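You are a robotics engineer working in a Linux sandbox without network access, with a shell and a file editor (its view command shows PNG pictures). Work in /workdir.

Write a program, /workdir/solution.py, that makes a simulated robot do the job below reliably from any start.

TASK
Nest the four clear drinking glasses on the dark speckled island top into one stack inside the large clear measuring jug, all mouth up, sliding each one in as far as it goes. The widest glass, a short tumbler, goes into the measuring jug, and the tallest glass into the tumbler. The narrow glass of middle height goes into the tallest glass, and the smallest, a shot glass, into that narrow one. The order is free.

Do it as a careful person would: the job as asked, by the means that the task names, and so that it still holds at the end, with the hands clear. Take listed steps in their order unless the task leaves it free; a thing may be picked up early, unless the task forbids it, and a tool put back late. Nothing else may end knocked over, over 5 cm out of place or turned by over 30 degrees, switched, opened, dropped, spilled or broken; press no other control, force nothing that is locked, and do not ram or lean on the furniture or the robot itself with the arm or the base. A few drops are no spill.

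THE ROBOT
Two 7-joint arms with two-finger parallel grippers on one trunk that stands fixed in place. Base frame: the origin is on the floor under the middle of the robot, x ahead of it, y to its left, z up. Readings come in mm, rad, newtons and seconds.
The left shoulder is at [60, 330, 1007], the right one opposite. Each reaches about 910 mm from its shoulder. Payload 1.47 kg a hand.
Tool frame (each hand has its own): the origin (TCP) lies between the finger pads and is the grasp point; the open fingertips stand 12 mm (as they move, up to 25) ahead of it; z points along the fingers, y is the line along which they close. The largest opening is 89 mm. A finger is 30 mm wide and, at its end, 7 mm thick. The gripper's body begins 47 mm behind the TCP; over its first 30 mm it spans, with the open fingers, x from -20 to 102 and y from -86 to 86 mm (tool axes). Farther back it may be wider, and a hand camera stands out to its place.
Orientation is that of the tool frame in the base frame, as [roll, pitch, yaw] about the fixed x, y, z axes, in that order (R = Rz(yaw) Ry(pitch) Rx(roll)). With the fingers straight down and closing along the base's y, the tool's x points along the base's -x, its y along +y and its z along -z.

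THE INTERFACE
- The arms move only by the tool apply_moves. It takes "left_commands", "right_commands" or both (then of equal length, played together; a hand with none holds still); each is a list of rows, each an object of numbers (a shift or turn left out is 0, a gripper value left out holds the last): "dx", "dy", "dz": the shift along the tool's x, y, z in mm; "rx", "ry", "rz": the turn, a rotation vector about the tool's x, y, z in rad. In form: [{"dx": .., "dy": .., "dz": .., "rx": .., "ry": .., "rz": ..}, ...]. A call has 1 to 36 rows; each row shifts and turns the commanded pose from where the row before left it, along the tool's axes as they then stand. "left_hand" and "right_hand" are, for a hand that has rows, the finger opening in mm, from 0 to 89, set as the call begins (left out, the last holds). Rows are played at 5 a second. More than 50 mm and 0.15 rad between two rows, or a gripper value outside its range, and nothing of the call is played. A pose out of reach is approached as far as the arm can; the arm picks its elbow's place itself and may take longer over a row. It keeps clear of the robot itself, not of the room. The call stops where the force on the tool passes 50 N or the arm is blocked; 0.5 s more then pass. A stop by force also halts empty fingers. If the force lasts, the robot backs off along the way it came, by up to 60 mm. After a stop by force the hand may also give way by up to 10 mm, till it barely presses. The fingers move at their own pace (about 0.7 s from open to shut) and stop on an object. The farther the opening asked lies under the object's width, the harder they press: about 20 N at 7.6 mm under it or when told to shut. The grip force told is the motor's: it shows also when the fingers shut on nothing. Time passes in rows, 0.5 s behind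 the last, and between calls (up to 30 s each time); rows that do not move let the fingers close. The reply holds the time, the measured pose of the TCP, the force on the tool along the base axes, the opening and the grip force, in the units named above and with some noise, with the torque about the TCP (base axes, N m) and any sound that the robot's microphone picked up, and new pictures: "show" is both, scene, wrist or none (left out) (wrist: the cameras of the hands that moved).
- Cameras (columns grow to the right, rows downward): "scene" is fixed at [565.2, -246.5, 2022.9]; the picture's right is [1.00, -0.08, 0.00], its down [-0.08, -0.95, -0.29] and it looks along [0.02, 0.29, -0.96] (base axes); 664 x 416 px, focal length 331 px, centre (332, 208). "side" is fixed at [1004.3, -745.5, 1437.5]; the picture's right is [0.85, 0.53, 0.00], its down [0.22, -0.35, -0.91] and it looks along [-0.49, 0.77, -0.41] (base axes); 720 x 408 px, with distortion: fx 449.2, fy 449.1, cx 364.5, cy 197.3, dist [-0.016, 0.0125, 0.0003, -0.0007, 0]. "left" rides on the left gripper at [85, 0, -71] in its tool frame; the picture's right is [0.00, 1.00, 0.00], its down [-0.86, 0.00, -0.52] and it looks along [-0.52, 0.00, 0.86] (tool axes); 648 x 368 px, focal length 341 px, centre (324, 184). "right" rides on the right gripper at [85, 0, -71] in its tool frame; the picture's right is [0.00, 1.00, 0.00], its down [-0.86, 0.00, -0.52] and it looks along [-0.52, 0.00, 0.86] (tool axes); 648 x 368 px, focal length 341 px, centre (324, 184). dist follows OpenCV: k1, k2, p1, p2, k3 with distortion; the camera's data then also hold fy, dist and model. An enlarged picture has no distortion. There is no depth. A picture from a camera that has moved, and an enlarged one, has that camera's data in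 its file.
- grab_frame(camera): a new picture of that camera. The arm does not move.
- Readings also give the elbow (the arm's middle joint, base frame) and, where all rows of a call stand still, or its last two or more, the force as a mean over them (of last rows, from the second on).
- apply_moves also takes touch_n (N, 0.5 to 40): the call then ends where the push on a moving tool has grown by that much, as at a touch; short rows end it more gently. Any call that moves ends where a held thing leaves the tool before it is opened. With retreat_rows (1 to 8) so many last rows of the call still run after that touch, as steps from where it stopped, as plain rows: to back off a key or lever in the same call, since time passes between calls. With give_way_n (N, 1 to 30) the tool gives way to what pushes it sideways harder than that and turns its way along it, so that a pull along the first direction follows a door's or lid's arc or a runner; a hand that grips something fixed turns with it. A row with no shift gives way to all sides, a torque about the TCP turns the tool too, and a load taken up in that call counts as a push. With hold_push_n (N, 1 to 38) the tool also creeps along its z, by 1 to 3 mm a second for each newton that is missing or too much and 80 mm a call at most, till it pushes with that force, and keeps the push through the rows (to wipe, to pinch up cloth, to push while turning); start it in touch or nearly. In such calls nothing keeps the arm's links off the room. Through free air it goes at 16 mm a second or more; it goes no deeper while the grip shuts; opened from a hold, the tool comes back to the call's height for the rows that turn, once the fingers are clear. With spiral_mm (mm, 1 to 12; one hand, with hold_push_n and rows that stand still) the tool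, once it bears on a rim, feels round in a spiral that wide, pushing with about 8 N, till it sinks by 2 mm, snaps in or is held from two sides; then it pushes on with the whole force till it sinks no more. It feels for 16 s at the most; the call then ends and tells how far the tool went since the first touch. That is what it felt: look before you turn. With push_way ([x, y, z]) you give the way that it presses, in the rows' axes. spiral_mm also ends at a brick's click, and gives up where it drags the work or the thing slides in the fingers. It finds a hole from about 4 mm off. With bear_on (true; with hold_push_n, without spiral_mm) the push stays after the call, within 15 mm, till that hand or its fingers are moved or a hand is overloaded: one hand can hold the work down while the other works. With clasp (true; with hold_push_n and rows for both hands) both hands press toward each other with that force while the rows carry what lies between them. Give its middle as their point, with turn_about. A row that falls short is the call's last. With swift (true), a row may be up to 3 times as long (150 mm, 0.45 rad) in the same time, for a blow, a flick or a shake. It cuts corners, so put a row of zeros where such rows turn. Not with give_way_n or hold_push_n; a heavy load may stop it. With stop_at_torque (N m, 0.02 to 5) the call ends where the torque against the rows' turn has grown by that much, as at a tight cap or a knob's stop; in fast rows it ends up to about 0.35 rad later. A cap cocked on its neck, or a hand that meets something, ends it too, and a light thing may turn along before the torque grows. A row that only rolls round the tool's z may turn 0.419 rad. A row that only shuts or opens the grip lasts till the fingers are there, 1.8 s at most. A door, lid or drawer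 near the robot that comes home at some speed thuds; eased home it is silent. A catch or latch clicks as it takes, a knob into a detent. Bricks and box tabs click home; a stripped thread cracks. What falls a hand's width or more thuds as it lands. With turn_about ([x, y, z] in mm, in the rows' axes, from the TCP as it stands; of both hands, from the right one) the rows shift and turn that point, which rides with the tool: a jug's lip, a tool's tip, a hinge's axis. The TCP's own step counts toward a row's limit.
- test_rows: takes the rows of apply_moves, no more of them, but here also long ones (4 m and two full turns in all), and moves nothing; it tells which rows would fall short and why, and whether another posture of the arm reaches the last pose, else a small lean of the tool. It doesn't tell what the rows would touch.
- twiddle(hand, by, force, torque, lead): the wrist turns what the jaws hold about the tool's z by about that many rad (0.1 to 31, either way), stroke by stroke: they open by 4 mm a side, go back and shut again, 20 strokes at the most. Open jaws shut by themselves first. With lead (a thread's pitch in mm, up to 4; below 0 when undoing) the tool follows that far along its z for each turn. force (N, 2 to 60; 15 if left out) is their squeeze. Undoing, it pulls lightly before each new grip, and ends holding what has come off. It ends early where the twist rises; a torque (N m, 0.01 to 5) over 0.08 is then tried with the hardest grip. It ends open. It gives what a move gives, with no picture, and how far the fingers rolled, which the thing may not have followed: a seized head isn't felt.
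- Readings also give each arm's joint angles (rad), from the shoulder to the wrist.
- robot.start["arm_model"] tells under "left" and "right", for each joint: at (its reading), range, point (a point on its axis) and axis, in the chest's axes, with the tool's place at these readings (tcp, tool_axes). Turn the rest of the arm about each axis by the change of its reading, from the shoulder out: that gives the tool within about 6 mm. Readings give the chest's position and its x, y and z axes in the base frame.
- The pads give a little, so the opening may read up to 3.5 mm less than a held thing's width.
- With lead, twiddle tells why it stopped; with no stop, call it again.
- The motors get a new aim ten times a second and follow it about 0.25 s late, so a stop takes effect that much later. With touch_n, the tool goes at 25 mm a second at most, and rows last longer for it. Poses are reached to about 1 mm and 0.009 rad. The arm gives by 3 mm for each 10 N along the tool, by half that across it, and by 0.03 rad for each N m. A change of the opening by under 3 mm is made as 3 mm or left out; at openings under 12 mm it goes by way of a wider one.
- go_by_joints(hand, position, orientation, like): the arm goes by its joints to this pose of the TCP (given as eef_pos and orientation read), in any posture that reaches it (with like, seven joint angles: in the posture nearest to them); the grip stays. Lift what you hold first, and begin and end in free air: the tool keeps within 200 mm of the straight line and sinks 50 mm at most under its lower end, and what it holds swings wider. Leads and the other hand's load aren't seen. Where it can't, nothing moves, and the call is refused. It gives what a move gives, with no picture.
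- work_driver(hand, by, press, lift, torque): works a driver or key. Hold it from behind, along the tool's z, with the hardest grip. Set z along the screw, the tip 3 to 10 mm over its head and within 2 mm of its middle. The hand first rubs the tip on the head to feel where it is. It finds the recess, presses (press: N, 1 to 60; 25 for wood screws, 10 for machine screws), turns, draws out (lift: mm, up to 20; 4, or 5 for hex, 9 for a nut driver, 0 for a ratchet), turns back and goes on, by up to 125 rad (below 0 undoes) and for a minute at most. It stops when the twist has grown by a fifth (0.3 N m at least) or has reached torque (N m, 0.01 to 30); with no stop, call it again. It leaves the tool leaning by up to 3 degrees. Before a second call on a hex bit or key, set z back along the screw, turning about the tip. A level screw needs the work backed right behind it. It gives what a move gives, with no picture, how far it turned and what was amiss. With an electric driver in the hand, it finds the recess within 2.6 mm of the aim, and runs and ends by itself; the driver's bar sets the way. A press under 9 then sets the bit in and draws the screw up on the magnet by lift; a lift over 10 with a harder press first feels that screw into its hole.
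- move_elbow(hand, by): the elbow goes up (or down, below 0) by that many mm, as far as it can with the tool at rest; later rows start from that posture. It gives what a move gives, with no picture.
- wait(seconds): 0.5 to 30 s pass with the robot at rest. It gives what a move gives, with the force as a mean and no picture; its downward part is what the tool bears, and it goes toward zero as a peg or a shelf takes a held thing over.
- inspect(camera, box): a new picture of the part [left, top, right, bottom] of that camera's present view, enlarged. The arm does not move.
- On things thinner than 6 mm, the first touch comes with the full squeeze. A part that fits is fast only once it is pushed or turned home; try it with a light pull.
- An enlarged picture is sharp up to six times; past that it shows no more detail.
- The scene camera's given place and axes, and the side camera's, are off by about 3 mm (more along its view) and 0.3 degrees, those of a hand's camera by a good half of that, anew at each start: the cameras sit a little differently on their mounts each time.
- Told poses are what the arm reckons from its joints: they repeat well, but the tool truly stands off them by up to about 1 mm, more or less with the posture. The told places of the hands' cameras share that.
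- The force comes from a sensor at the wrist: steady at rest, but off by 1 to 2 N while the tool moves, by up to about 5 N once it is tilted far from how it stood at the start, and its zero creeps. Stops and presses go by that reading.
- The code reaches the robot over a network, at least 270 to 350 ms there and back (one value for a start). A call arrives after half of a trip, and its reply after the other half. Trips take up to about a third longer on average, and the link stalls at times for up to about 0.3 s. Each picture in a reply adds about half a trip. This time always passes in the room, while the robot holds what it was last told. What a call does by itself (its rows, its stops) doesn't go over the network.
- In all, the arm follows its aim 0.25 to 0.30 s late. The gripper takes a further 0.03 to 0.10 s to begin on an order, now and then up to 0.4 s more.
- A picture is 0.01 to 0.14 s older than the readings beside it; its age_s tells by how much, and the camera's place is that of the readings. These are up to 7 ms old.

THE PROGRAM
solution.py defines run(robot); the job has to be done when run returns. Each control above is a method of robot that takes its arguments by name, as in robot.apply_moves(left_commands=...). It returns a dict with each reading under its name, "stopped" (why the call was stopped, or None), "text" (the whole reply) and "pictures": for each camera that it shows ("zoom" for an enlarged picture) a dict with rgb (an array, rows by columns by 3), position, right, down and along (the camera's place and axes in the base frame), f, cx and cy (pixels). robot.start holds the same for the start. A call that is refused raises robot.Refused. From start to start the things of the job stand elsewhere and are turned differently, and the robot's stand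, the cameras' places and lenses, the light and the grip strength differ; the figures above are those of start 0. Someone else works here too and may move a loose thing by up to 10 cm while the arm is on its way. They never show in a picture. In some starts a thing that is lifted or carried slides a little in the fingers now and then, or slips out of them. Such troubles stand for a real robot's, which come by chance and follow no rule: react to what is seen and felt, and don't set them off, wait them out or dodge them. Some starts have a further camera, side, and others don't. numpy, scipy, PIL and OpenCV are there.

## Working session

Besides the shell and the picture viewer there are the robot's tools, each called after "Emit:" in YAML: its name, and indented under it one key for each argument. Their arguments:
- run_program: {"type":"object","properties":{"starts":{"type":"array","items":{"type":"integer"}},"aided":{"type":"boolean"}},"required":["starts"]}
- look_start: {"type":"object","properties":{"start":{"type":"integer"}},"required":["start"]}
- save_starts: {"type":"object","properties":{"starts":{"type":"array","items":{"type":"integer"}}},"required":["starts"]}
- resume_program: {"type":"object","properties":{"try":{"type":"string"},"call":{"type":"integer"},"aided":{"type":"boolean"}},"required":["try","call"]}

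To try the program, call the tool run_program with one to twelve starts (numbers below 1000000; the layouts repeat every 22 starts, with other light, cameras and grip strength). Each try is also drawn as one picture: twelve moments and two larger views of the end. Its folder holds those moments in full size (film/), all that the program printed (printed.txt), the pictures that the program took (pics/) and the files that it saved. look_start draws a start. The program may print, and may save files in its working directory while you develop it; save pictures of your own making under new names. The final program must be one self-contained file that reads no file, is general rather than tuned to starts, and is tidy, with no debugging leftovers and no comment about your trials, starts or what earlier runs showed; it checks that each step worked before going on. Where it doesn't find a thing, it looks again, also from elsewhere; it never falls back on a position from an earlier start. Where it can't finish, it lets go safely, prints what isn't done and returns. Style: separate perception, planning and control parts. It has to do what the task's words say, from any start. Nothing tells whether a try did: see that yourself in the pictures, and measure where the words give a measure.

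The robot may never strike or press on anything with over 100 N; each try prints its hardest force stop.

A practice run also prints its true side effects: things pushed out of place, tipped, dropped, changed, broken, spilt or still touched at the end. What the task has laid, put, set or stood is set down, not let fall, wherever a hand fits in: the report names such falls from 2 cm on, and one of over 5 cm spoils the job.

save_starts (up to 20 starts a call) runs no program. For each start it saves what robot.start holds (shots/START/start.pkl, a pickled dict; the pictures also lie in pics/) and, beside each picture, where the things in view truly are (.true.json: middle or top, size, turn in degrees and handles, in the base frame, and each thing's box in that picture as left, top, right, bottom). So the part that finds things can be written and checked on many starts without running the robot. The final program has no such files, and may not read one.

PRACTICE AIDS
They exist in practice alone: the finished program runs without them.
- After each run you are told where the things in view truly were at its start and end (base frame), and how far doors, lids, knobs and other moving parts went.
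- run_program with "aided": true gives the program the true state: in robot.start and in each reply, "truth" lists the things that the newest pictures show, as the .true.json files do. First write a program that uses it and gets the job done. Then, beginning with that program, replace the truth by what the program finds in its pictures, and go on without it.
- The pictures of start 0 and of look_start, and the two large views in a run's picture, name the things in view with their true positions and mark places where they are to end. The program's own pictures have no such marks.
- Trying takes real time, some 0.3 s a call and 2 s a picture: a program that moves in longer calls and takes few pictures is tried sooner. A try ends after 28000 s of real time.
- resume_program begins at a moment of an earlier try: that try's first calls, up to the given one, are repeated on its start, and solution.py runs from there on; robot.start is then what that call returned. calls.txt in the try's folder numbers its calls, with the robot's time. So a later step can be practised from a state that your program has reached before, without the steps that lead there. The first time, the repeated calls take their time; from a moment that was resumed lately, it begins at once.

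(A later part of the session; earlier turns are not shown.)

```bash
cd /workdir && cat build.sh && wc -l src/* dev/* && cat src/a_head.py src/b_perc.py
```

```text
#!/bin/bash
# build.sh final | dev | cheat
cd /workdir
cat src/a_head.py src/b_perc.py src/c_perc2.py src/d_plan.py src/e_ctrl.py > solution.py
if [ "$1" != final ]; then cat dev/log.py >> solution.py; [ "$1" = cheat ] && echo "CHEAT=True" >> solution.py || echo "CHEAT=False" >> solution.py; fi
python -c "import solution"
   80 src/a_head.py
  169 src/b_perc.py
  217 src/c_perc2.py
  503 src/d_plan.py
  331 src/e_ctrl.py
   62 dev/base.py
    6 dev/data.py
   18 dev/e1.py
   20 dev/e2.py
   20 dev/e3.py
   23 dev/e4.py
   42 dev/e5.py
   44 dev/e6.py
   50 dev/e7.py
   20 dev/fing.py
   12 dev/lay.py
   83 dev/log.py
   34 dev/m1.py
   17 dev/pk.py
   26 dev/t1.py
   25 dev/t2.py
   25 dev/t3.py
   10 dev/t4.py
   15 dev/t5.py
   16 dev/t6.py
   12 dev/t7.py
   25 dev/x1.py
 1905 total
"""Nest four clear drinking glasses into one stack inside the measuring jug.

Perception finds the vessels by their rims and feet and maps what else stands
on the island. Planning chooses the order of the moves and, for each, the hand,
its lean and its way. Control carries the moves out and checks every step by
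sight and touch. Lengths are in mm and angles in degrees unless said otherwise.
"""

import heapq
import itertools
from dataclasses import dataclass, field, replace

import cv2
import numpy as np
from scipy import ndimage
from scipy.spatial.transform import Rotation, Slerp

# ----------------------------------------------------------------------------
# The things of the job and the robot's build
# ----------------------------------------------------------------------------

TOP_Z = 900.0
BORDER_WIDTH = 56.0         # the plain wooden edge round the speckled top
CLUTTER_HEIGHT = 130.0      # allowed for any other thing on the island
OVERHANG = 45.0             # of such a thing beyond its foot, at the most
UP = np.array([0.0, 0.0, 1.0])


@dataclass(frozen=True)
class Vessel:
    name: str
    radius: float       # outside, at the rim
    foot_radius: float
    height: float
    seat: float         # its foot above the foot of the next larger one, nested

    @property
    def ring_radius(self):
        """Radius of the middle of the rim."""
        return self.radius - 1.7


JUG = Vessel("measuring jug", 60.0, 50.0, 145.0, 0.0)
TUMBLER = Vessel("tumbler", 35.0, 28.0, 100.0, 4.0)
TALL = Vessel("tall glass", 31.0, 24.8, 140.0, 17.0)
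NARROW = Vessel("narrow glass", 27.0, 21.6, 110.0, 21.0)
SHOT = Vessel("shot glass", 24.0, 19.2, 75.0, 41.0)
VESSELS = (JUG, TUMBLER, TALL, NARROW, SHOT)
GLASSES = VESSELS[1:]
HOST = dict(zip(GLASSES, VESSELS))
GUEST = dict(zip(VESSELS, GLASSES))
HANDLE_REACH, HANDLE_HEIGHT, SPOUT_REACH = 101.0, 132.0, 72.0
FACET = 36.0                # a glass goes in deepest with its facets on its host's
JUG_WALL_WIDTH = 7.0        # between flat pads

SHOULDER = {"left": np.array([60.0, 330.0, 1007.0]),
            "right": np.array([60.0, -330.0, 1007.0])}
FULL_GAP = 89.0
FINGER_HALF_WIDTH = 15.0


def fingertip(gap):
    """How far the fingertips stand ahead of the TCP; they swing on 55 mm links."""
    return np.sqrt(55.0 ** 2 - (gap / 2 - 9.0) ** 2) - 30.0


def heading(angle):
    """Level unit vectors (x, y) that point along the given angles."""
    angle = np.radians(angle)
    return np.stack([np.cos(angle), np.sin(angle)], axis=-1)


def bearing(vector):
    return float(np.degrees(np.arctan2(vector[1], vector[0])))


def length(vector):
    return float(np.linalg.norm(vector))


# ----------------------------------------------------------------------------
# Perception
# ----------------------------------------------------------------------------

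GLASS_TINT = np.array([-0.85, 1.0, 0.0], np.float32)   # pale green rims and feet
JUG_HAZE = np.array([-0.45, 0.0, 1.0], np.float32)     # grey haze, blind to specks
SPOKES = heading(np.arange(0.0, 360.0, 10.0))


@dataclass(frozen=True)
class Grid:
    """Level raster; arrays on it are indexed [x, y]."""
    origin: np.ndarray
    shape: tuple
    step: float

    @staticmethod
    def between(low, high, step):
        counts = np.ceil((np.asarray(high) - low) / step).astype(int) + 1
        return Grid(np.asarray(low, float), tuple(np.maximum(counts, 1)), step)

    @staticmethod
    def around(xy, half, step):
        return Grid.between(np.asarray(xy) - half, np.asarray(xy) + half, step)

    def padded(self, cells):
        shape = tuple(n + 2 * cells for n in self.shape)
        return Grid(self.origin - cells * self.step, shape, self.step)

    def place(self, index):
        return self.origin + self.step * np.asarray(index, float)

    def places(self):
        return self.place(np.moveaxis(np.indices(self.shape), 0, -1))

    def read(self, values, xy):
        """The values of the cells nearest to the places xy."""
        index = np.rint((xy - self.origin) / self.step).astype(int)
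        index = np.clip(index, 0, np.array(self.shape) - 1)
        return values[index[..., 0], index[..., 1]]


WORK_LOW, WORK_HIGH = np.array([-100.0, -1280.0]), np.array([1160.0, 1280.0])


class View:
    """A picture with its camera. Pixels that the own fingers hide are NaN."""

    def __init__(self, picture, tool=None):
        self.position = np.asarray(picture["position"], float)
        lens = np.array([[picture["f"], 0, picture["cx"] - 0.5],
                         [0, picture["f"], picture["cy"] - 0.5], [0, 0, 1]])
        self.rays = lens @ np.array([picture[k] for k in ("right", "down", "along")])
        self.rgb = np.array(picture["rgb"], np.float32)
        self.f = picture["f"]
        self.on_hand = tool is not None
        if self.on_hand:
            self._hide_fingers(*tool)

    def _hide_fingers(self, tcp, axes, gap):
        hidden = np.zeros(self.rgb.shape[:2], np.uint8)
        tip = fingertip(gap)
        for side, (half, thick, short) in itertools.product(
                (-1, 1), ((17, 9, -2), (11, 15, 8), (16, 40, 38))):
            box = itertools.product((-half, half),
                                    (side * (gap / 2 - 1), side * (gap / 2 + thick)),
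                                    (tip - short, -45))
            outline = self.project(tcp + np.array(list(box)) @ axes.T)
            cv2.fillConvexPoly(hidden, cv2.convexHull(outline.astype(np.int32)), 1)
        self.rgb[hidden > 0] = np.nan

    def project(self, points):
        seen = (points - self.position) @ self.rays.T
        return seen[..., :2] / np.maximum(seen[..., 2:], 1.0)

    def cast(self, xy, height):
        """The spots of the top that lie behind points so high above it."""
        above = self.position[2] - TOP_Z
        return self.position[:2] + (xy - self.position[:2]) * above / (above - height)

    def pixel_size(self, z):
        return (self.position[2] - z) / self.f

    def sample(self, points, weights):
        """A mix of the colours, read where a 2-D array of points is seen."""
        at = self.project(points).astype(np.float32)
        return cv2.remap(self.rgb @ weights, at, None, cv2.INTER_LINEAR,
                         borderValue=np.nan)

    def level_image(self, grid, z, weights):
        """A mix of the colours, as if all that is seen lay at height z."""
        image = self.rgb @ weights
        coarser = grid.step / self.pixel_size(z)
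        if coarser > 1.2:
            image = cv2.GaussianBlur(image, (0, 0), 0.4 * coarser)
        corner = np.r_[grid.origin, z] - self.position
        warp = self.rays @ np.c_[[0, grid.step, 0], [grid.step, 0, 0], corner]
        return cv2.warpPerspective(image, warp, grid.shape[::-1], borderValue=np.nan,
                                   flags=cv2.INTER_LINEAR | cv2.WARP_INVERSE_MAP)

    def extent(self):
        """Lowest and highest (x, y) of the work area that the picture shows."""
        rows, columns = self.rgb.shape[:2]
        corners = np.array(list(itertools.product((0, columns), (0, rows), (1,))))
        rays = corners @ np.linalg.inv(self.rays).T
        steps = (TOP_Z - self.position[2]) / np.minimum(rays[:, 2:], -0.3)
        spots = np.clip(self.position[:2] + rays[:, :2] * steps, WORK_LOW, WORK_HIGH)
        return spots.min(axis=0), spots.max(axis=0)


def circle_score(view, grid, z, weights, bright, darks, contrast):
    """For each centre on the grid: on which share of the spokes the picture is
    brighter at the radius `bright` than at all the radii `darks`."""
    pad = int(max(bright, *darks) / grid.step) + 2
    image = view.level_image(grid.padded(pad), z, weights)

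    def at(offset):
        i, j = pad + np.rint(offset / grid.step).astype(int)
        return image[i:i + grid.shape[0], j:j + grid.shape[1]]

    total = np.zeros(grid.shape, np.float32)
    seen = np.zeros(grid.shape, np.float32)
    for spoke in SPOKES:
        ground = np.maximum.reduce([at(spoke * dark) for dark in darks])
        vote = np.clip((at(spoke * bright) - ground) / contrast - 0.25, 0.0, 1.0)
        known = ~np.isnan(vote)
        np.add(total, vote, out=total, where=known)
        seen += known
    return total / np.maximum(seen, 0.7 * len(SPOKES))


def rim_score(view, grid, vessel, z):
    blur = max(view.pixel_size(z), grid.step)
    if vessel is JUG:
        return circle_score(view, grid, z, JUG_HAZE, JUG.radius - 1 - 0.5 * blur,
                            [JUG.radius + 1.5 + 1.5 * blur], 12.0)
    ring, width = vessel.ring_radius, 2.8 + 1.2 * blur
    return circle_score(view, grid, z - 1, GLASS_TINT, ring,
                        [ring - width, ring + width], 12.0)


def foot_score(view, grid, vessel, z):
    blur = max(view.pixel_size(z), grid.step)
    foot = vessel.foot_radius
    if vessel is JUG:
        return circle_score(view, grid, z + 2, JUG_HAZE, foot - 2 - blur,
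                            [foot + 2 + 1.5 * blur], 8.0)
    return circle_score(view, grid, z + 6, GLASS_TINT, foot - 2 - blur,
                        [foot + 3 + 1.5 * blur], 14.0)


def standing_score(view, grid, vessel):
    """How well the vessel, standing on the top, fits at each place (0 to 1)."""
    return np.sqrt(rim_score(view, grid, vessel, TOP_Z + vessel.height)
                   * foot_score(view, grid, vessel, TOP_Z))


def peaks(score, grid, count):
    """The best (score, place) pairs that lie well apart."""
    score = cv2.GaussianBlur(score, (0, 0), 0.6)
    reach = int(30 / grid.step)
    found = []
    for _ in range(count):
        i, j = np.unravel_index(np.argmax(score), score.shape)
        found.append((float(score[i, j]), grid.place((i, j))))
        score[max(i - reach, 0):i + reach, max(j - reach, 0):j + reach] = 0
    return found
```

```bash
cd /workdir && cat src/c_perc2.py
```

```text
SURE_SCORE = 0.62


class Spotter:
    """Collects evidence from many views on where the vessels stand."""

    def __init__(self, vessels):
        self.sightings = {vessel: [] for vessel in vessels}

    def add(self, view):
        grid = Grid.between(*view.extent(), 1.5)
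        for vessel, sightings in self.sightings.items():
            for score, xy in peaks(standing_score(view, grid, vessel), grid, 4):
                sightings.append((score, xy, view.on_hand))

    def _guesses(self, vessel):
        """(support, place, sure) for each place, the best supported first."""
        left = sorted(self.sightings[vessel], key=lambda s: -s[0])
        guesses = []
        while left:
            middle = left[0][1]
            group = [s for s in left if length(s[1] - middle) < 20]
            left = [s for s in left if length(s[1] - middle) >= 20]
            close = [s for s in group if s[2] and s[0] >= SURE_SCORE]
            second = group[1][0] if len(group) > 1 else 0.0
            place = np.mean([s[1] for s in close], axis=0) if close else middle
            guesses.append((group[0][0] + 0.3 * second, place, bool(close)))
        return sorted(guesses, key=lambda guess: -guess[0])[:5]

    def verdict(self, taken=()):
        """{vessel: (place, sure)}, with no two in one place or in a taken one."""
        def merit(choice):
            places = [guess[1] for guess in choice] + list(taken)
            clashes = sum(length(a - b) < 42
                          for a, b in itertools.combinations(places, 2))
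            return sum(guess[0] ** 3 for guess in choice) - 10 * clashes

        best = max(itertools.product(*map(self._guesses, self.sightings)), key=merit)
        return {vessel: guess[1:] for vessel, guess in zip(self.sightings, best)}


def fit_rim(view, glass, guess):
    """The middle (x, y, z) of a glass's rim, fitted near the guess, or None.
    The distance from the camera follows from the rim's known size."""
    spokes = heading(np.arange(0.0, 360.0, 3.0))
    radii = glass.ring_radius + np.arange(-8.0, 8.01, 0.25)
    design = np.c_[spokes, np.ones(len(spokes))]
    middle = guess - UP
    for _ in range(3):
        level = spokes[:, None] * radii[:, None]
        points = middle + np.concatenate([level, 0 * level[..., :1]], axis=-1)
        tint = cv2.GaussianBlur(view.sample(points, GLASS_TINT), (13, 1), 3.0)
        ridge = np.nan_to_num(2 * tint[:, 20:-20] - tint[:, 8:-32] - tint[:, 32:-8])
        found = radii[20:-20][ridge.argmax(axis=1)]
        visible = ridge.max(axis=1) > 10
        circle = np.array([0.0, 0.0, glass.ring_radius])
        for slack in (3.0, 2.0, 1.2, 0.8, 0.6, 0.6):
            weight = visible * np.exp(-0.25 * ((design @ circle - found) / slack) ** 2)
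            circle = np.linalg.lstsq(design * weight[:, None], found * weight,
                                     rcond=None)[0]
        support = np.mean(visible & (np.abs(design @ circle - found) < 0.8))
        if support < 0.3 or abs(circle[2] - glass.ring_radius) > 4:
            return None
        sight = middle + np.r_[circle[:2], 0.0] - view.position
        middle = view.position + sight * glass.ring_radius / circle[2]
    return middle + UP if support > 0.5 else None


def find_rim(view, rims, glass, xy, half=30.0):
    """Where the rim of one glass of a nest is; `rims` holds the heights of the
    rims of all the nest's glasses. Gives (x, y, z), or None."""
    grid = Grid.around(xy, half, 0.7)
    scores = {g: rim_score(view, grid, g, z) for g, z in rims.items()}
    others = [ndimage.maximum_filter(s, 7) for g, s in scores.items() if g is not glass]
    place = peaks(scores[glass] * (1 + sum(others)), grid, 1)[0][1]
    if grid.read(scores[glass], place) < 0.35:
        return None
    return fit_rim(view, glass, np.r_[place, rims[glass]])


def find_held_rim(view, glass, guess):
    """Like find_rim, for a glass in the hand, which may have slid down."""
    grid = Grid.around(guess[:2], 14.0, 0.7)
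    tries = [(*peaks(rim_score(view, grid, glass, z), grid, 1)[0], z)
             for z in guess[2] + np.array([0.0, 5.0, -5.0, -10.0, -15.0])]
    score, place, z = max(tries, key=lambda t: t[0])
    return fit_rim(view, glass, np.r_[place, z]) if score > 0.35 else None


def find_jug(view, xy, half=30.0):
    """Where the empty jug stands, if that is near xy, or None."""
    grid = Grid.around(xy, half, 0.8)
    rim = rim_score(view, grid, JUG, TOP_Z + JUG.height)
    foot = ndimage.maximum_filter(foot_score(view, grid, JUG, TOP_Z), 3)
    score, place = peaks(0.65 * rim + 0.35 * foot, grid, 1)[0]
    return place if score > 0.5 else None


def find_handle(views, xy):
    """The bearing of the jug's handle."""
    angles = np.arange(0.0, 360.0, 2.0)
    bars = xy + heading(angles)[:, None] * np.arange(70.0, 97.0, 2.0)[:, None]
    aside = 17.0 * heading(angles + 90)[:, None]
    height = np.full((*bars.shape[:2], 1), TOP_Z + HANDLE_HEIGHT - 4)
    votes = np.zeros(len(angles))
    for view in views:
        on, left, right = (view.sample(np.concatenate([bars + shift, height], axis=-1),
                                       JUG_HAZE) for shift in (0.0, aside, -aside))
        lead = np.nan_to_num(on - np.maximum(left, right))
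        votes += np.clip(lead / 15.0, 0.0, 1.0).mean(axis=1) ** 2
    return float(angles[ndimage.gaussian_filter1d(votes, 2.0, mode="wrap").argmax()])


class Pattern:
    """The fine pattern that a view shows on the plane of the island top."""

    STEP = 2.0

    def __init__(self, view, grid):
        self.view = view
        warm = view.level_image(grid, TOP_Z, np.array([1.0, 0.3, -0.3], np.float32))
        seen = ~np.isnan(warm)
        tone = np.log(np.maximum(np.nan_to_num(warm), 0) + 25)
        detail = cv2.GaussianBlur(tone, (0, 0), 0.9) - cv2.GaussianBlur(tone, (0, 0), 3)
        power = cv2.GaussianBlur(detail ** 2, (0, 0), 4)
        self.seen = ndimage.minimum_filter(seen, 7)
        self.detail = (detail / np.sqrt(power + 4e-4) * self.seen).astype(np.float32)
        self.bare = np.zeros(grid.shape, bool)

    def _alignment(self, other):
        """The small warp that lays the other's pattern on this one, or None."""
        half, slack = 12, 9
        both = ndimage.minimum_filter(self.seen & other.seen, 2 * half)
        here, there, far = [], [], half + slack
        for i, j in np.argwhere(both[far:-far:14, far:-far:14]) * 14 + far:
            match = cv2.matchTemplate(other.detail[i - far:i + far, j - far:j + far],
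                                      self.detail[i - half:i + half, j - half:j + half],
                                      cv2.TM_CCOEFF_NORMED)
            _, best, _, (column, row) = cv2.minMaxLoc(match)
            if best > 0.7 and np.count_nonzero(match > 0.7 * best) < 14:
                here.append((j, i))
                there.append((j + column - slack, i + row - slack))
        if len(here) < 10:
            return None
        return cv2.estimateAffine2D(np.float32(here), np.float32(there),
                                    ransacReprojThreshold=1.5)[0]

    def compare(self, other):
        """Marks as bare, in both views, where they show the same specks."""
        warp = self._alignment(other)
        if warp is None:
            return
        size = self.detail.shape[::-1]
        moved = cv2.warpAffine(other.detail, warp, size,
                               flags=cv2.INTER_LINEAR | cv2.WARP_INVERSE_MAP)
        both, own, others = (cv2.GaussianBlur(image, (0, 0), 2.6) for image in
                             (self.detail * moved, self.detail ** 2, moved ** 2))
        same = both > 0.82 * np.sqrt(own * others) + 0.03
        same = cv2.morphologyEx(same.astype(np.uint8), cv2.MORPH_OPEN, disc(5))
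        self.bare |= same > 0
        other.bare |= cv2.warpAffine(same, warp, size, flags=cv2.INTER_NEAREST) > 0


def disc(radius):
    return cv2.getStructuringElement(cv2.MORPH_ELLIPSE, (2 * radius + 1,) * 2)


@dataclass
class Clutter:
    """What is known of the island top besides the five vessels."""
    grid: Grid
    distance: np.ndarray    # to the nearest other thing
    room: np.ndarray        # the same, counting the island's border too
    height: float = CLUTTER_HEIGHT


def map_clutter(views, standing):
    """Where two views agree on the specks, the top is bare and both lines of
    sight are free; what no such line crosses may be something's body.
    `standing` holds the places of the vessels, which are left out."""
    places = np.array(list(standing.values()))
    fine = Grid.between(places.min(axis=0) - 380, places.max(axis=0) + 380, Pattern.STEP)
    patterns = [Pattern(view, fine) for view in views]
    for one, other in itertools.combinations(patterns, 2):
        one.compare(other)

    grid = Grid.between(fine.origin, fine.place(fine.shape), 6.0)
    cells = grid.places()
    levels = np.arange(5.0, CLUTTER_HEIGHT - 10, 10.0)
    free = np.zeros((len(levels), *grid.shape), bool)
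    for pattern in patterns:
        cast = pattern.view.cast
        sight = pattern.bare.astype(np.uint8)
        for vessel, xy in standing.items():
            outline = np.r_[cast(xy + SPOKES * (vessel.radius + 8), vessel.height),
                            xy + SPOKES * (vessel.foot_radius + 14)]
            outline = ((outline - fine.origin) / fine.step)[:, ::-1].astype(np.int32)
            cv2.fillConvexPoly(sight, cv2.convexHull(outline), 1)
        for k, level in enumerate(levels):
            free[k] |= fine.read(sight, cast(cells, level)) > 0

    def distance_to(mask):
        if not mask.any():
            return np.full(grid.shape, np.inf)
        return ndimage.distance_transform_edt(~mask) * grid.step

    bare = fine.read(np.any([pattern.bare for pattern in patterns], axis=0), cells)
    island = np.zeros(grid.shape, np.uint8)
    if bare.any():
        cv2.fillConvexPoly(island, cv2.convexHull(cv2.findNonZero(np.uint8(bare))), 1)
    inland = distance_to(~ndimage.binary_erosion(island)) > BORDER_WIDTH
    hidden = inland & ~free
    for vessel, xy in standing.items():
        hidden &= np.linalg.norm(cells - xy, axis=-1) > vessel.radius + 20
    feet = ndimage.binary_opening(hidden[0], disc(2))
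    things = hidden.any(axis=0) & (distance_to(feet) < OVERHANG)
    return Clutter(grid, distance_to(things), distance_to(things | ~inland))
```

```bash
cd /workdir && cat src/d_plan.py
```

```text
# ----------------------------------------------------------------------------
# Planning
# ----------------------------------------------------------------------------

WRIST_BACK, WRIST_ASIDE = 247.0, 76.0   # the wrist joint, from the TCP
ARM_REACH = 644.0                       # shoulder to wrist, all but stretched
ARM_FOLD = 205.0                        # the same, folded up
LEANS = np.arange(10.0, 71.0, 3.0)
SKEWS = (0.0, 8.0, -8.0, 16.0, -16.0, 26.0, -26.0, 38.0, -38.0, 50.0, -50.0)
GRIP_DEPTH = {JUG: 26.0, TUMBLER: 9.0, TALL: 18.0, NARROW: 9.0, SHOT: 11.0}
LEAN_COST = {JUG: 0.3, TUMBLER: 2.5, TALL: 0.8, NARROW: 1.5, SHOT: 0.8}
LEAST_CLEARANCE = 5.0
LIFT = 15.0
TIGHT = 9.0                             # the cost of a pick with barely any room


@dataclass(frozen=True)
class Scene:
    """Where the vessels are, which glasses are nested, and what else there is."""
    places: dict
    handle: float
    clutter: Clutter
    nested: frozenset = frozenset()
    jug_home: np.ndarray = None     # set while the jug is stood aside
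    failed: tuple = ()              # grips that have not worked

    def foot_z(self, vessel):
        if vessel not in self.nested:
            return TOP_Z
        return self.foot_z(HOST[vessel]) + vessel.seat

    def rim(self, vessel):
        return np.r_[self.places[vessel], self.foot_z(vessel) + vessel.height]

    def seated_rim(self, glass):
        return replace(self, nested=self.nested | {glass}).rim(glass)[2]

    def load(self, vessel):
        """The vessel and the glasses that are in it."""
        guest = GUEST.get(vessel)
        return (vessel,) + (self.load(guest) if guest in self.nested else ())

    def outermost(self, vessel):
        return self.outermost(HOST[vessel]) if vessel in self.nested else vessel

    def nest(self, vessel):
        return self.load(self.outermost(vessel))

    def rim_heights(self, vessel):
        return {g: self.rim(g)[2] for g in self.nest(vessel) if g is not JUG}

    def seen_at(self, vessel, xy):
        """The scene with the vessel's whole nest shifted so that it is at xy."""
        shift = xy - self.places[vessel]
        places = {v: self.places[v] + shift for v in self.nest(vessel)}
        return replace(self, places={**self.places, **places})

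    def moved(self, vessel, xy, nested=False):
        """The scene after the vessel has been brought to xy, into its host or not."""
        scene = replace(self, nested=self.nested - {vessel}).seen_at(vessel, xy)
        if vessel is JUG:
            leaving = self.jug_home is None
            return replace(scene, jug_home=self.places[JUG] if leaving else None)
        return replace(scene, nested=self.nested | {vessel}) if nested else scene

    def _obstacles(self, xy, skip):
        """(level distance from the points xy, top) for each obstacle."""
        def post(middle, radius, top):
            return np.linalg.norm(xy - middle, axis=-1) - radius, top

        clutter = self.clutter
        yield np.zeros(xy.shape[:-1]), TOP_Z
        yield clutter.grid.read(clutter.distance, xy), TOP_Z + clutter.height
        for vessel, place in self.places.items():
            if vessel not in skip:
                yield post(place, vessel.radius, self.rim(vessel)[2])
        if JUG not in skip:
            jug, way = self.places[JUG], heading(self.handle)
            yield post(jug - way * (SPOUT_REACH - 20), 20, TOP_Z + JUG.height)
            for reach in (HANDLE_REACH - 12, HANDLE_REACH - 30):
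                yield post(jug + way * reach, 14, TOP_Z + HANDLE_HEIGHT)

    def clearance(self, points, skip):
        """The least distance between the points and anything not skipped."""
        return min(np.hypot(np.maximum(aside, 0), np.maximum(points[..., 2] - top, 0)).min()
                   for aside, top in self._obstacles(points[..., :2], skip))

    def roof(self, xy, skip, margin):
        """The height of the tallest thing within the margin of each place."""
        return np.max([np.where(aside < margin, top, TOP_Z)
                       for aside, top in self._obstacles(xy, skip)], axis=0)

    def free_spots(self, glass, hands, count):
        """Bare spots for the glass, those best reached by the hands first."""
        cells = self.clutter.grid.places()[self.clutter.room > 20]
        cells = cells[self.roof(cells, self.load(glass), 85) <= TOP_Z]
        if self.jug_home is not None:
            cells = cells[np.linalg.norm(cells - self.jug_home, axis=-1) > 180]
        effort = np.max([np.abs(np.linalg.norm(cells - SHOULDER[hand][:2], axis=-1) - 560)
                         for hand in hands], axis=0)
        cells = cells[np.argsort(effort)]
        spots = []
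        while len(cells) and len(spots) < count:
            spots.append(cells[0])
            cells = cells[np.linalg.norm(cells - cells[0], axis=-1) > 110]
        return spots

    def jug_can_glide(self, spot):
        """Whether the jug gets to the spot in a straight line just above the top."""
        outline = np.r_[SPOKES * SPOUT_REACH, [heading(self.handle) * (HANDLE_REACH + 5)]]
        swept = np.linspace(self.places[JUG], spot, 12)[2:, None] + outline
        return (self.clutter.grid.read(self.clutter.room, spot) > 10
                and self.roof(swept, (JUG,), 12).max() <= TOP_Z)


def tool_axes(azimuth, lean):
    """The fingers point down, leaning toward the azimuth, the camera on that side."""
    return Rotation.from_euler("xyz", [180.0, -lean, azimuth], degrees=True).as_matrix()


def turned(vectors, angle):
    """The vectors, turned about the vertical."""
    cos, sin = np.cos(np.radians(angle)), np.sin(np.radians(angle))
    x, y, z = np.moveaxis(vectors, -1, 0)
    return np.stack([x * cos - y * sin, x * sin + y * cos, z + 0 * cos], axis=-1)


def hand_shape(gap):
    """Points on the fingers, their links, the gripper, its camera and its plug,
    and the wrist, in the tool frame."""
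    half, tip = gap / 2, fingertip(gap)
    blocks = (((-15, 15), (half + 7,), (tip, tip - 20, tip - 40)),
              ((-8, 8), (half + 14,), (tip - 10, tip - 25)),
              ((-14, 14), (half + 20,), (tip - 45,)),
              ((-7, 7), (half + 30, half + 42), (tip - 62, tip - 80)),
              ((-25, 25), (0, 25, 52), (-47, -70)),
              ((-36, 36), (0, 25, 48), (-100, -125, -150)),
              ((-57,), (0, 22), (-82, -105, -128)),
              ((68, 104), (17,), (-52, -90)))
    points = [(x, side * y, z) for block in blocks
              for x, y, z in itertools.product(*block) for side in (-1, 1)]
    for radius, z in ((43, -170), (43, -195), (85, -205), (110, -220), (122, -247)):
        points += [(*xy, z) for xy in radius * heading(np.arange(120.0, 241.0, 15.0))]
    return np.array(points, float)


FOREARM = np.array([(back, aside, 0.25 * back - 48) for back in range(0, 301, 25)
                    for aside in (-70, -35, 0, 35, 70)], float)


class Grip:
    """How a hand takes a vessel, at some lean: a glass across its rim, the jug
    by the wall on its left (side 1) or right (side -1).
    A station (x, y, z, skew) says where the rim's middle is, and how far the
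    hand is turned about it from pointing straight away from the shoulder."""

    def __init__(self, hand, vessel, lean, side=0):
        self.hand, self.vessel, self.lean, self.side = hand, vessel, lean, side
        self.depth = GRIP_DEPTH[vessel]
        self.width = JUG_WALL_WIDTH if side else 2 * vessel.radius - 1
        self.open_gap = min(FULL_GAP, self.width + 24)
        slope = np.tan(np.radians(lean))
        ahead = min(self.depth / slope, 2 * FINGER_HALF_WIDTH * np.cos(np.radians(lean)))
        corner = np.array([min((self.depth * slope - ahead) / 2, 4.0),
                           side * vessel.ring_radius, -self.depth])
        axes = tool_axes(0.0, lean)
        self.tcp = corner - axes @ [-FINGER_HALF_WIDTH, 0.0, fingertip(self.width)]
        self.along = axes[:, 2]
        self.wrist = self.tcp - axes @ [WRIST_ASIDE, 0.0, WRIST_BACK]
        self.shape = self.tcp + hand_shape(self.open_gap) @ axes.T

    def is_like(self, other):
        return ((self.hand, self.vessel, self.side) == (other.hand, other.vessel, other.side)
                and abs(self.lean - other.lean) < 5)

    def azimuth(self, stations):
        away = stations[..., :2] - SHOULDER[self.hand][:2]
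        return np.degrees(np.arctan2(away[..., 1], away[..., 0])) + stations[..., 3]

    def station(self, rim, azimuth):
        return np.r_[rim, azimuth - self.azimuth(np.r_[rim, 0.0])]

    def station_of(self, tcp, axes):
        azimuth = bearing(axes[:, 1]) + 90
        station = self.station(tcp - turned(self.tcp, azimuth), azimuth)
        return np.r_[station[:3], (station[3] + 180) % 360 - 180]

    def pose(self, station):
        azimuth = self.azimuth(station)
        return station[:3] + turned(self.tcp, azimuth), tool_axes(azimuth, self.lean)

    def shifted(self, station, ahead=0.0, up=0.0):
        azimuth = self.azimuth(station)
        return self.station(station[:3] + np.r_[ahead * heading(azimuth), up], azimuth)

    def hover(self, station):
        """The station from which the open hand looks at a rim."""
        return self.shifted(station, -30 * np.sin(np.radians(self.lean)), 30 + self.depth)

    def stretch(self, stations):
        """How far the wrist has to be from the shoulder."""
        azimuth = self.azimuth(stations)
        flange = (stations[..., :3] + turned(self.tcp - WRIST_BACK * self.along, azimuth)
                  - SHOULDER[self.hand])
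        along = np.sum(flange * turned(self.along, azimuth), axis=-1)
        across = np.sqrt(np.maximum(np.sum(flange ** 2, axis=-1) - along ** 2, 0))
        return np.hypot(along, across - WRIST_ASIDE)

    def body(self, stations, loaded=False):
        """Points on the hand, the forearm and the held glass, for each station."""
        shape = self.shape
        if loaded:
            foot = np.c_[SPOKES[::3] * self.vessel.radius, [-self.vessel.height] * 12]
            shape = np.r_[shape, foot]
        azimuth, rims = self.azimuth(stations)[:, None], stations[:, None, :3]
        wrist = rims + turned(self.wrist, azimuth)
        home = SHOULDER[self.hand] - wrist
        back = np.degrees(np.arctan2(home[..., 1], home[..., 0]))
        return np.concatenate([rims + turned(shape, azimuth),
                               wrist + turned(FOREARM, back)], axis=1)


def grips_for(vessel):
    sides = (1, -1) if vessel is JUG else (0,)
    return [Grip(hand, vessel, lean, side)
            for lean, hand, side in itertools.product(LEANS, SHOULDER, sides)]


def high_way(grip, corners, height):
    """Stations along the corners, at that height or as high as the arm gets."""
    way = np.concatenate([np.linspace(a, b, int(length((b - a)[:2]) / 12) + 2)
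                          for a, b in zip(corners, corners[1:])])
    heights = np.arange(height, TOP_Z, -3.0)
    columns = np.repeat(way[:, None], len(heights), axis=1)
    columns[..., 2] = heights
    way[:, 2] = heights[np.maximum(grip.stretch(columns), ARM_REACH + 2).argmin(axis=1)]
    return way


def plan_way(scene, grip, start, end, loaded):
    """Stations from above start to above end, over everything, or None. Where
    the arm can't reach that high, the way runs lower, if need be round things."""
    if loaded and grip.vessel is JUG:
        return np.array([start, end])
    skip = scene.load(grip.vessel) if loaded else ()
    tallest = max(scene.rim(v)[2] for v in scene.places if v not in skip)
    height = tallest + (grip.vessel.height + 16 if loaded else grip.depth + 35)
    bends = [[]] + [[base + np.r_[reach * way, 0, 0]] for reach in (70, 140)
                    for base in (start, end) for way in SPOKES[::3]]
    for bend in bends:
        way = high_way(grip, [start, *bend, end], height)
        if grip.stretch(way).max() > ARM_REACH + 2:
            continue
        points = grip.body(way, loaded)
        if (points[..., 2] - scene.roof(points[..., :2], skip, 10)).min() > 6:
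            return way
    return None


def off_centre(grip):
    """How far beyond the jug's middle the tumbler goes, so that a leaning hand
    gets deep enough into the jug's mouth."""
    return float(np.clip(0.6 * (grip.lean - 33), 0.0, 11.0))


def pick_stations(scene, grip, skew):
    """Where the hand looks at the vessel, grips it, and has lifted it."""
    grasp = np.r_[scene.rim(grip.vessel), skew]
    if grip.side:
        from_handle = grip.azimuth(grasp) + 90 * grip.side - scene.handle
        if abs(np.sin(np.radians(from_handle))) < 0.62:     # at the handle or the spout
            return None
    return np.array([grip.hover(grasp), grasp, grip.shifted(grasp, -3.0, LIFT)])


def put_stations(scene, grip, spot, skew):
    """Where the loaded hand looks at the goal, then its way in, to the end.
    The goal is a spot on the top or, with none, the glass's host."""
    glass = grip.vessel
    if spot is not None:
        end = np.r_[spot, TOP_Z + glass.height, skew]
        return np.array([grip.shifted(end, up=LIFT), end])
    host = HOST[glass]
    end = np.r_[scene.places[host], scene.seated_rim(glass), skew]
    over = scene.rim(host)[2] + glass.height + 8 - end[2]
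    highest = max(scene.rim(v)[2] for v in scene.nest(host)) + glass.height + 10 - end[2]
    if host is JUG:
        entry = [(-15.0, over), (-15.0, over - 25), (off_centre(grip), 42.0),
                 (off_centre(grip), 0.0)]
    elif host is TUMBLER:
        entry = [(-18.0, highest), (0.0, over), (0.0, 0.0)]
    else:
        entry = [(0.0, highest), (0.0, 0.0)]
    return np.array([grip.shifted(end, *step) for step in [(-55.0, highest + 6), *entry]])


def best_stations(scene, grip, stations_at, skip, skews=SKEWS):
    """(cost, stations) for the skew that best suits reach and clearance."""
    best = (np.inf, None)
    for skew in skews:
        cost = 0.05 * abs(skew)
        if cost >= best[0]:
            break
        stations = stations_at(skew)
        if stations is None:
            continue
        stretch = grip.stretch(stations)
        if stretch.max() > ARM_REACH or stretch.min() < ARM_FOLD:
            continue
        clearance = scene.clearance(grip.body(stations), skip)
        cost += 0.12 * max(stretch.max() - 622, 0) + 0.03 * max(28 - clearance, 0) ** 2
        if clearance >= LEAST_CLEARANCE and cost < best[0]:
            best = (cost, stations)
    return best


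def plan_pick(scene, grip, ignored=()):
    return best_stations(scene, grip, lambda skew: pick_stations(scene, grip, skew),
                         scene.load(grip.vessel) + ignored)


def plan_put(scene, grip, spot, lifted):
    """The jug keeps the turn that it had at the station `lifted`."""
    vessel, skews = grip.vessel, SKEWS
    if vessel is JUG:
        skews = grip.station(np.r_[spot, TOP_Z], grip.azimuth(lifted))[3:]
    skip = scene.load(vessel) + (scene.nest(HOST[vessel]) if spot is None else ())
    return best_stations(scene, grip, lambda skew: put_stations(scene, grip, spot, skew),
                         skip, skews)


def plan_twist(scene, grip, station):
    """The station turned by half a facet, to the side with more room, or None."""
    skews = sorted((station[3] - FACET / 2, station[3] + FACET / 2), key=abs)
    _, turns = best_stations(scene, grip, lambda skew: np.array([[*station[:3], skew]]),
                             scene.nest(grip.vessel), skews)
    return None if turns is None else turns[0]


@dataclass(order=True)
class Move:
    """One vessel, with what is in it, goes into its host or to a spot on the top."""
    cost: float
    grip: Grip = field(compare=False)
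    spot: np.ndarray = field(compare=False)
    pick: np.ndarray = field(compare=False)
    put: np.ndarray = field(compare=False)

    def outcome(self, scene):
        return scene.moved(self.grip.vessel, self.put[-1][:2], self.spot is None)


def approach_start(grip, station):
    """A station in free air, from which the hand comes to the given one."""
    away = station[:2] - SHOULDER[grip.hand][:2]
    nearest = 400 + 250 * np.sin(np.radians(grip.lean))
    back = np.clip(length(away) - nearest, 0.0, 150.0)
    return np.r_[station[:2] - away / length(away) * back, TOP_Z + 250, station[3]]


def plan_move(scene, vessel, spot):
    """The best way to bring the vessel to the spot or into its host, or None."""
    moves = []
    for grip in grips_for(vessel):
        cost = (10 + LEAN_COST[vessel] * (grip.lean / 30) ** 2
                + 3 * sum(map(grip.is_like, scene.failed)))
        if sum(move.cost < cost for move in moves) >= 4:
            continue
        pick_cost, pick = plan_pick(scene, grip)
        if pick is None:
            continue
        put_cost, put = plan_put(scene, grip, spot, pick[2])
        if put is not None:
            moves.append(Move(cost + pick_cost + put_cost, grip, spot, pick, put))
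    for move in sorted(moves):
        grip, (hover, _, lifted) = move.grip, move.pick
        if (plan_way(scene, grip, approach_start(grip, hover), hover, False) is not None
                and plan_way(scene, grip, lifted, move.put[0], True) is not None):
            return move
    return None


def glass_moves(scene, glass, may_stand):
    """The moves of a glass into its host and, if it may, to a handier spot."""
    in_jug = scene.outermost(HOST[glass]) is JUG
    spots = []
    if (scene.jug_home is None if in_jug else glass is not TALL):
        spots.append(None)
    if may_stand:
        spots += scene.free_spots(glass, SHOULDER, 1)
    return list(filter(None, (plan_move(scene, glass, spot) for spot in spots)))


def plan_nesting(scene):
    """The cheapest moves that finish the job or, failing that, get farthest.
    Where one hand can't reach both a glass and its host, one of the two is
    first stood where both hands reach it."""
    order = itertools.count()
    queue = [(0.0, next(order), scene, [])]
    visited, farthest = set(), (len(scene.nested), [])
    while queue and len(visited) < 80:
        _, _, state, moves = heapq.heappop(queue)
        stood = frozenset(move.grip.vessel for move in moves if move.spot is not None)
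        if (state.nested, stood) in visited:
            continue
        visited.add((state.nested, stood))
        if len(state.nested) > farthest[0]:
            farthest = (len(state.nested), moves)
        if len(state.nested) == len(GLASSES):
            break
        for glass in GLASSES:
            if glass in state.nested:
                continue
            for move in glass_moves(state, glass, glass not in stood):
                after = move.outcome(state)
                estimate = (sum(m.cost for m in moves) + move.cost
                            + 13 * (len(GLASSES) - len(after.nested)))
                heapq.heappush(queue, (estimate, next(order), after, moves + [move]))
    return farthest[1]


def pick_cost(scene, glass, ignored):
    return min(plan_pick(scene, grip, ignored)[0] for grip in grips_for(glass))


def hemmed_in(scene, jug_place):
    """The glasses that the jug, standing at that place, keeps the hands from."""
    scene = scene.seen_at(JUG, jug_place)
    return [glass for glass in GLASSES if glass not in scene.nested
            and pick_cost(scene, glass, GLASSES) > pick_cost(scene, glass, VESSELS) + TIGHT]


def plan_jug_aside(scene, glass):
    """The jug's best move out of the way to the glass, or None."""
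    options = []
    for reach, way in itertools.product((70, 110, 150, 190), SPOKES[::2]):
        spot = scene.places[JUG] + reach * way
        if scene.jug_can_glide(spot):
            after = scene.seen_at(JUG, spot)
            cost = min(pick_cost(after, glass, ()), pick_cost(after, glass, GLASSES) + TIGHT)
            options.append((cost + 0.01 * reach, spot))
    moves = []
    for cost, spot in sorted(options, key=lambda option: option[0])[:12]:
        move = plan_move(scene, JUG, spot) if np.isfinite(cost) else None
        if move:
            moves.append(replace(move, cost=move.cost + cost))
    return min(moves, default=None)


def plan_next(scene):
    """The move to make now, or None. A glass that stands too close behind the
    jug is fetched first: the jug is stood aside for that, and then put back."""
    if scene.jug_home is not None:
        for glass in hemmed_in(scene, scene.jug_home):
            moves = glass_moves(scene, glass, True) or [
                move for other in GLASSES if other not in scene.nested
                for move in glass_moves(scene, other, True)
                if glass_moves(move.outcome(scene), glass, True)]
            if moves:
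                return min(moves)
        return plan_move(scene, JUG, scene.jug_home)
    if TALL not in scene.nested:
        for glass in hemmed_in(scene, scene.places[JUG]):
            move = plan_jug_aside(scene, glass)
            if move:
                return move
    return next(iter(plan_nesting(scene)), None)


def vantage(hand, xy, lean=43.0):
    """A pose high above everything from which the hand's camera sees a place."""
    away = xy - SHOULDER[hand][:2]
    wrist = tool_axes(0.0, lean) @ [-WRIST_ASIDE, 0.0, -WRIST_BACK]
    z = TOP_Z + 360
    farthest = np.sqrt(600 ** 2 - (z + wrist[2] - SHOULDER[hand][2]) ** 2) - wrist[0]
    reach = np.clip(length(away) - max(60.0, 5.0 * lean - 95), 110 - wrist[0], farthest)
    return (np.r_[SHOULDER[hand][:2] + reach * heading(bearing(away)), z],
            tool_axes(bearing(away), lean))


def rest_pose(hand):
    azimuth = 40.0 if hand == "left" else -40.0
    return (np.r_[SHOULDER[hand][:2] + 340 * heading(azimuth), TOP_Z + 360],
            tool_axes(azimuth, 20.0))


def nearer_hand(xy):
    return min(SHOULDER, key=lambda hand: length(xy - SHOULDER[hand][:2]))


def flanks(xy):
    """Two places left and right of xy, from above which it is seen from both sides."""
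    aside = 70.0 * heading(bearing(xy - SHOULDER[nearer_hand(xy)][:2]) + 90)
    return [xy + aside, xy - aside]


def search_places():
    """Places from above which all that the arms reach is seen."""
    return [shoulder[:2] + reach * heading(azimuth * np.sign(shoulder[1]))
            for shoulder in SHOULDER.values()
            for azimuth in (-20, 5, 30, 55) for reach in (450, 750)]
```

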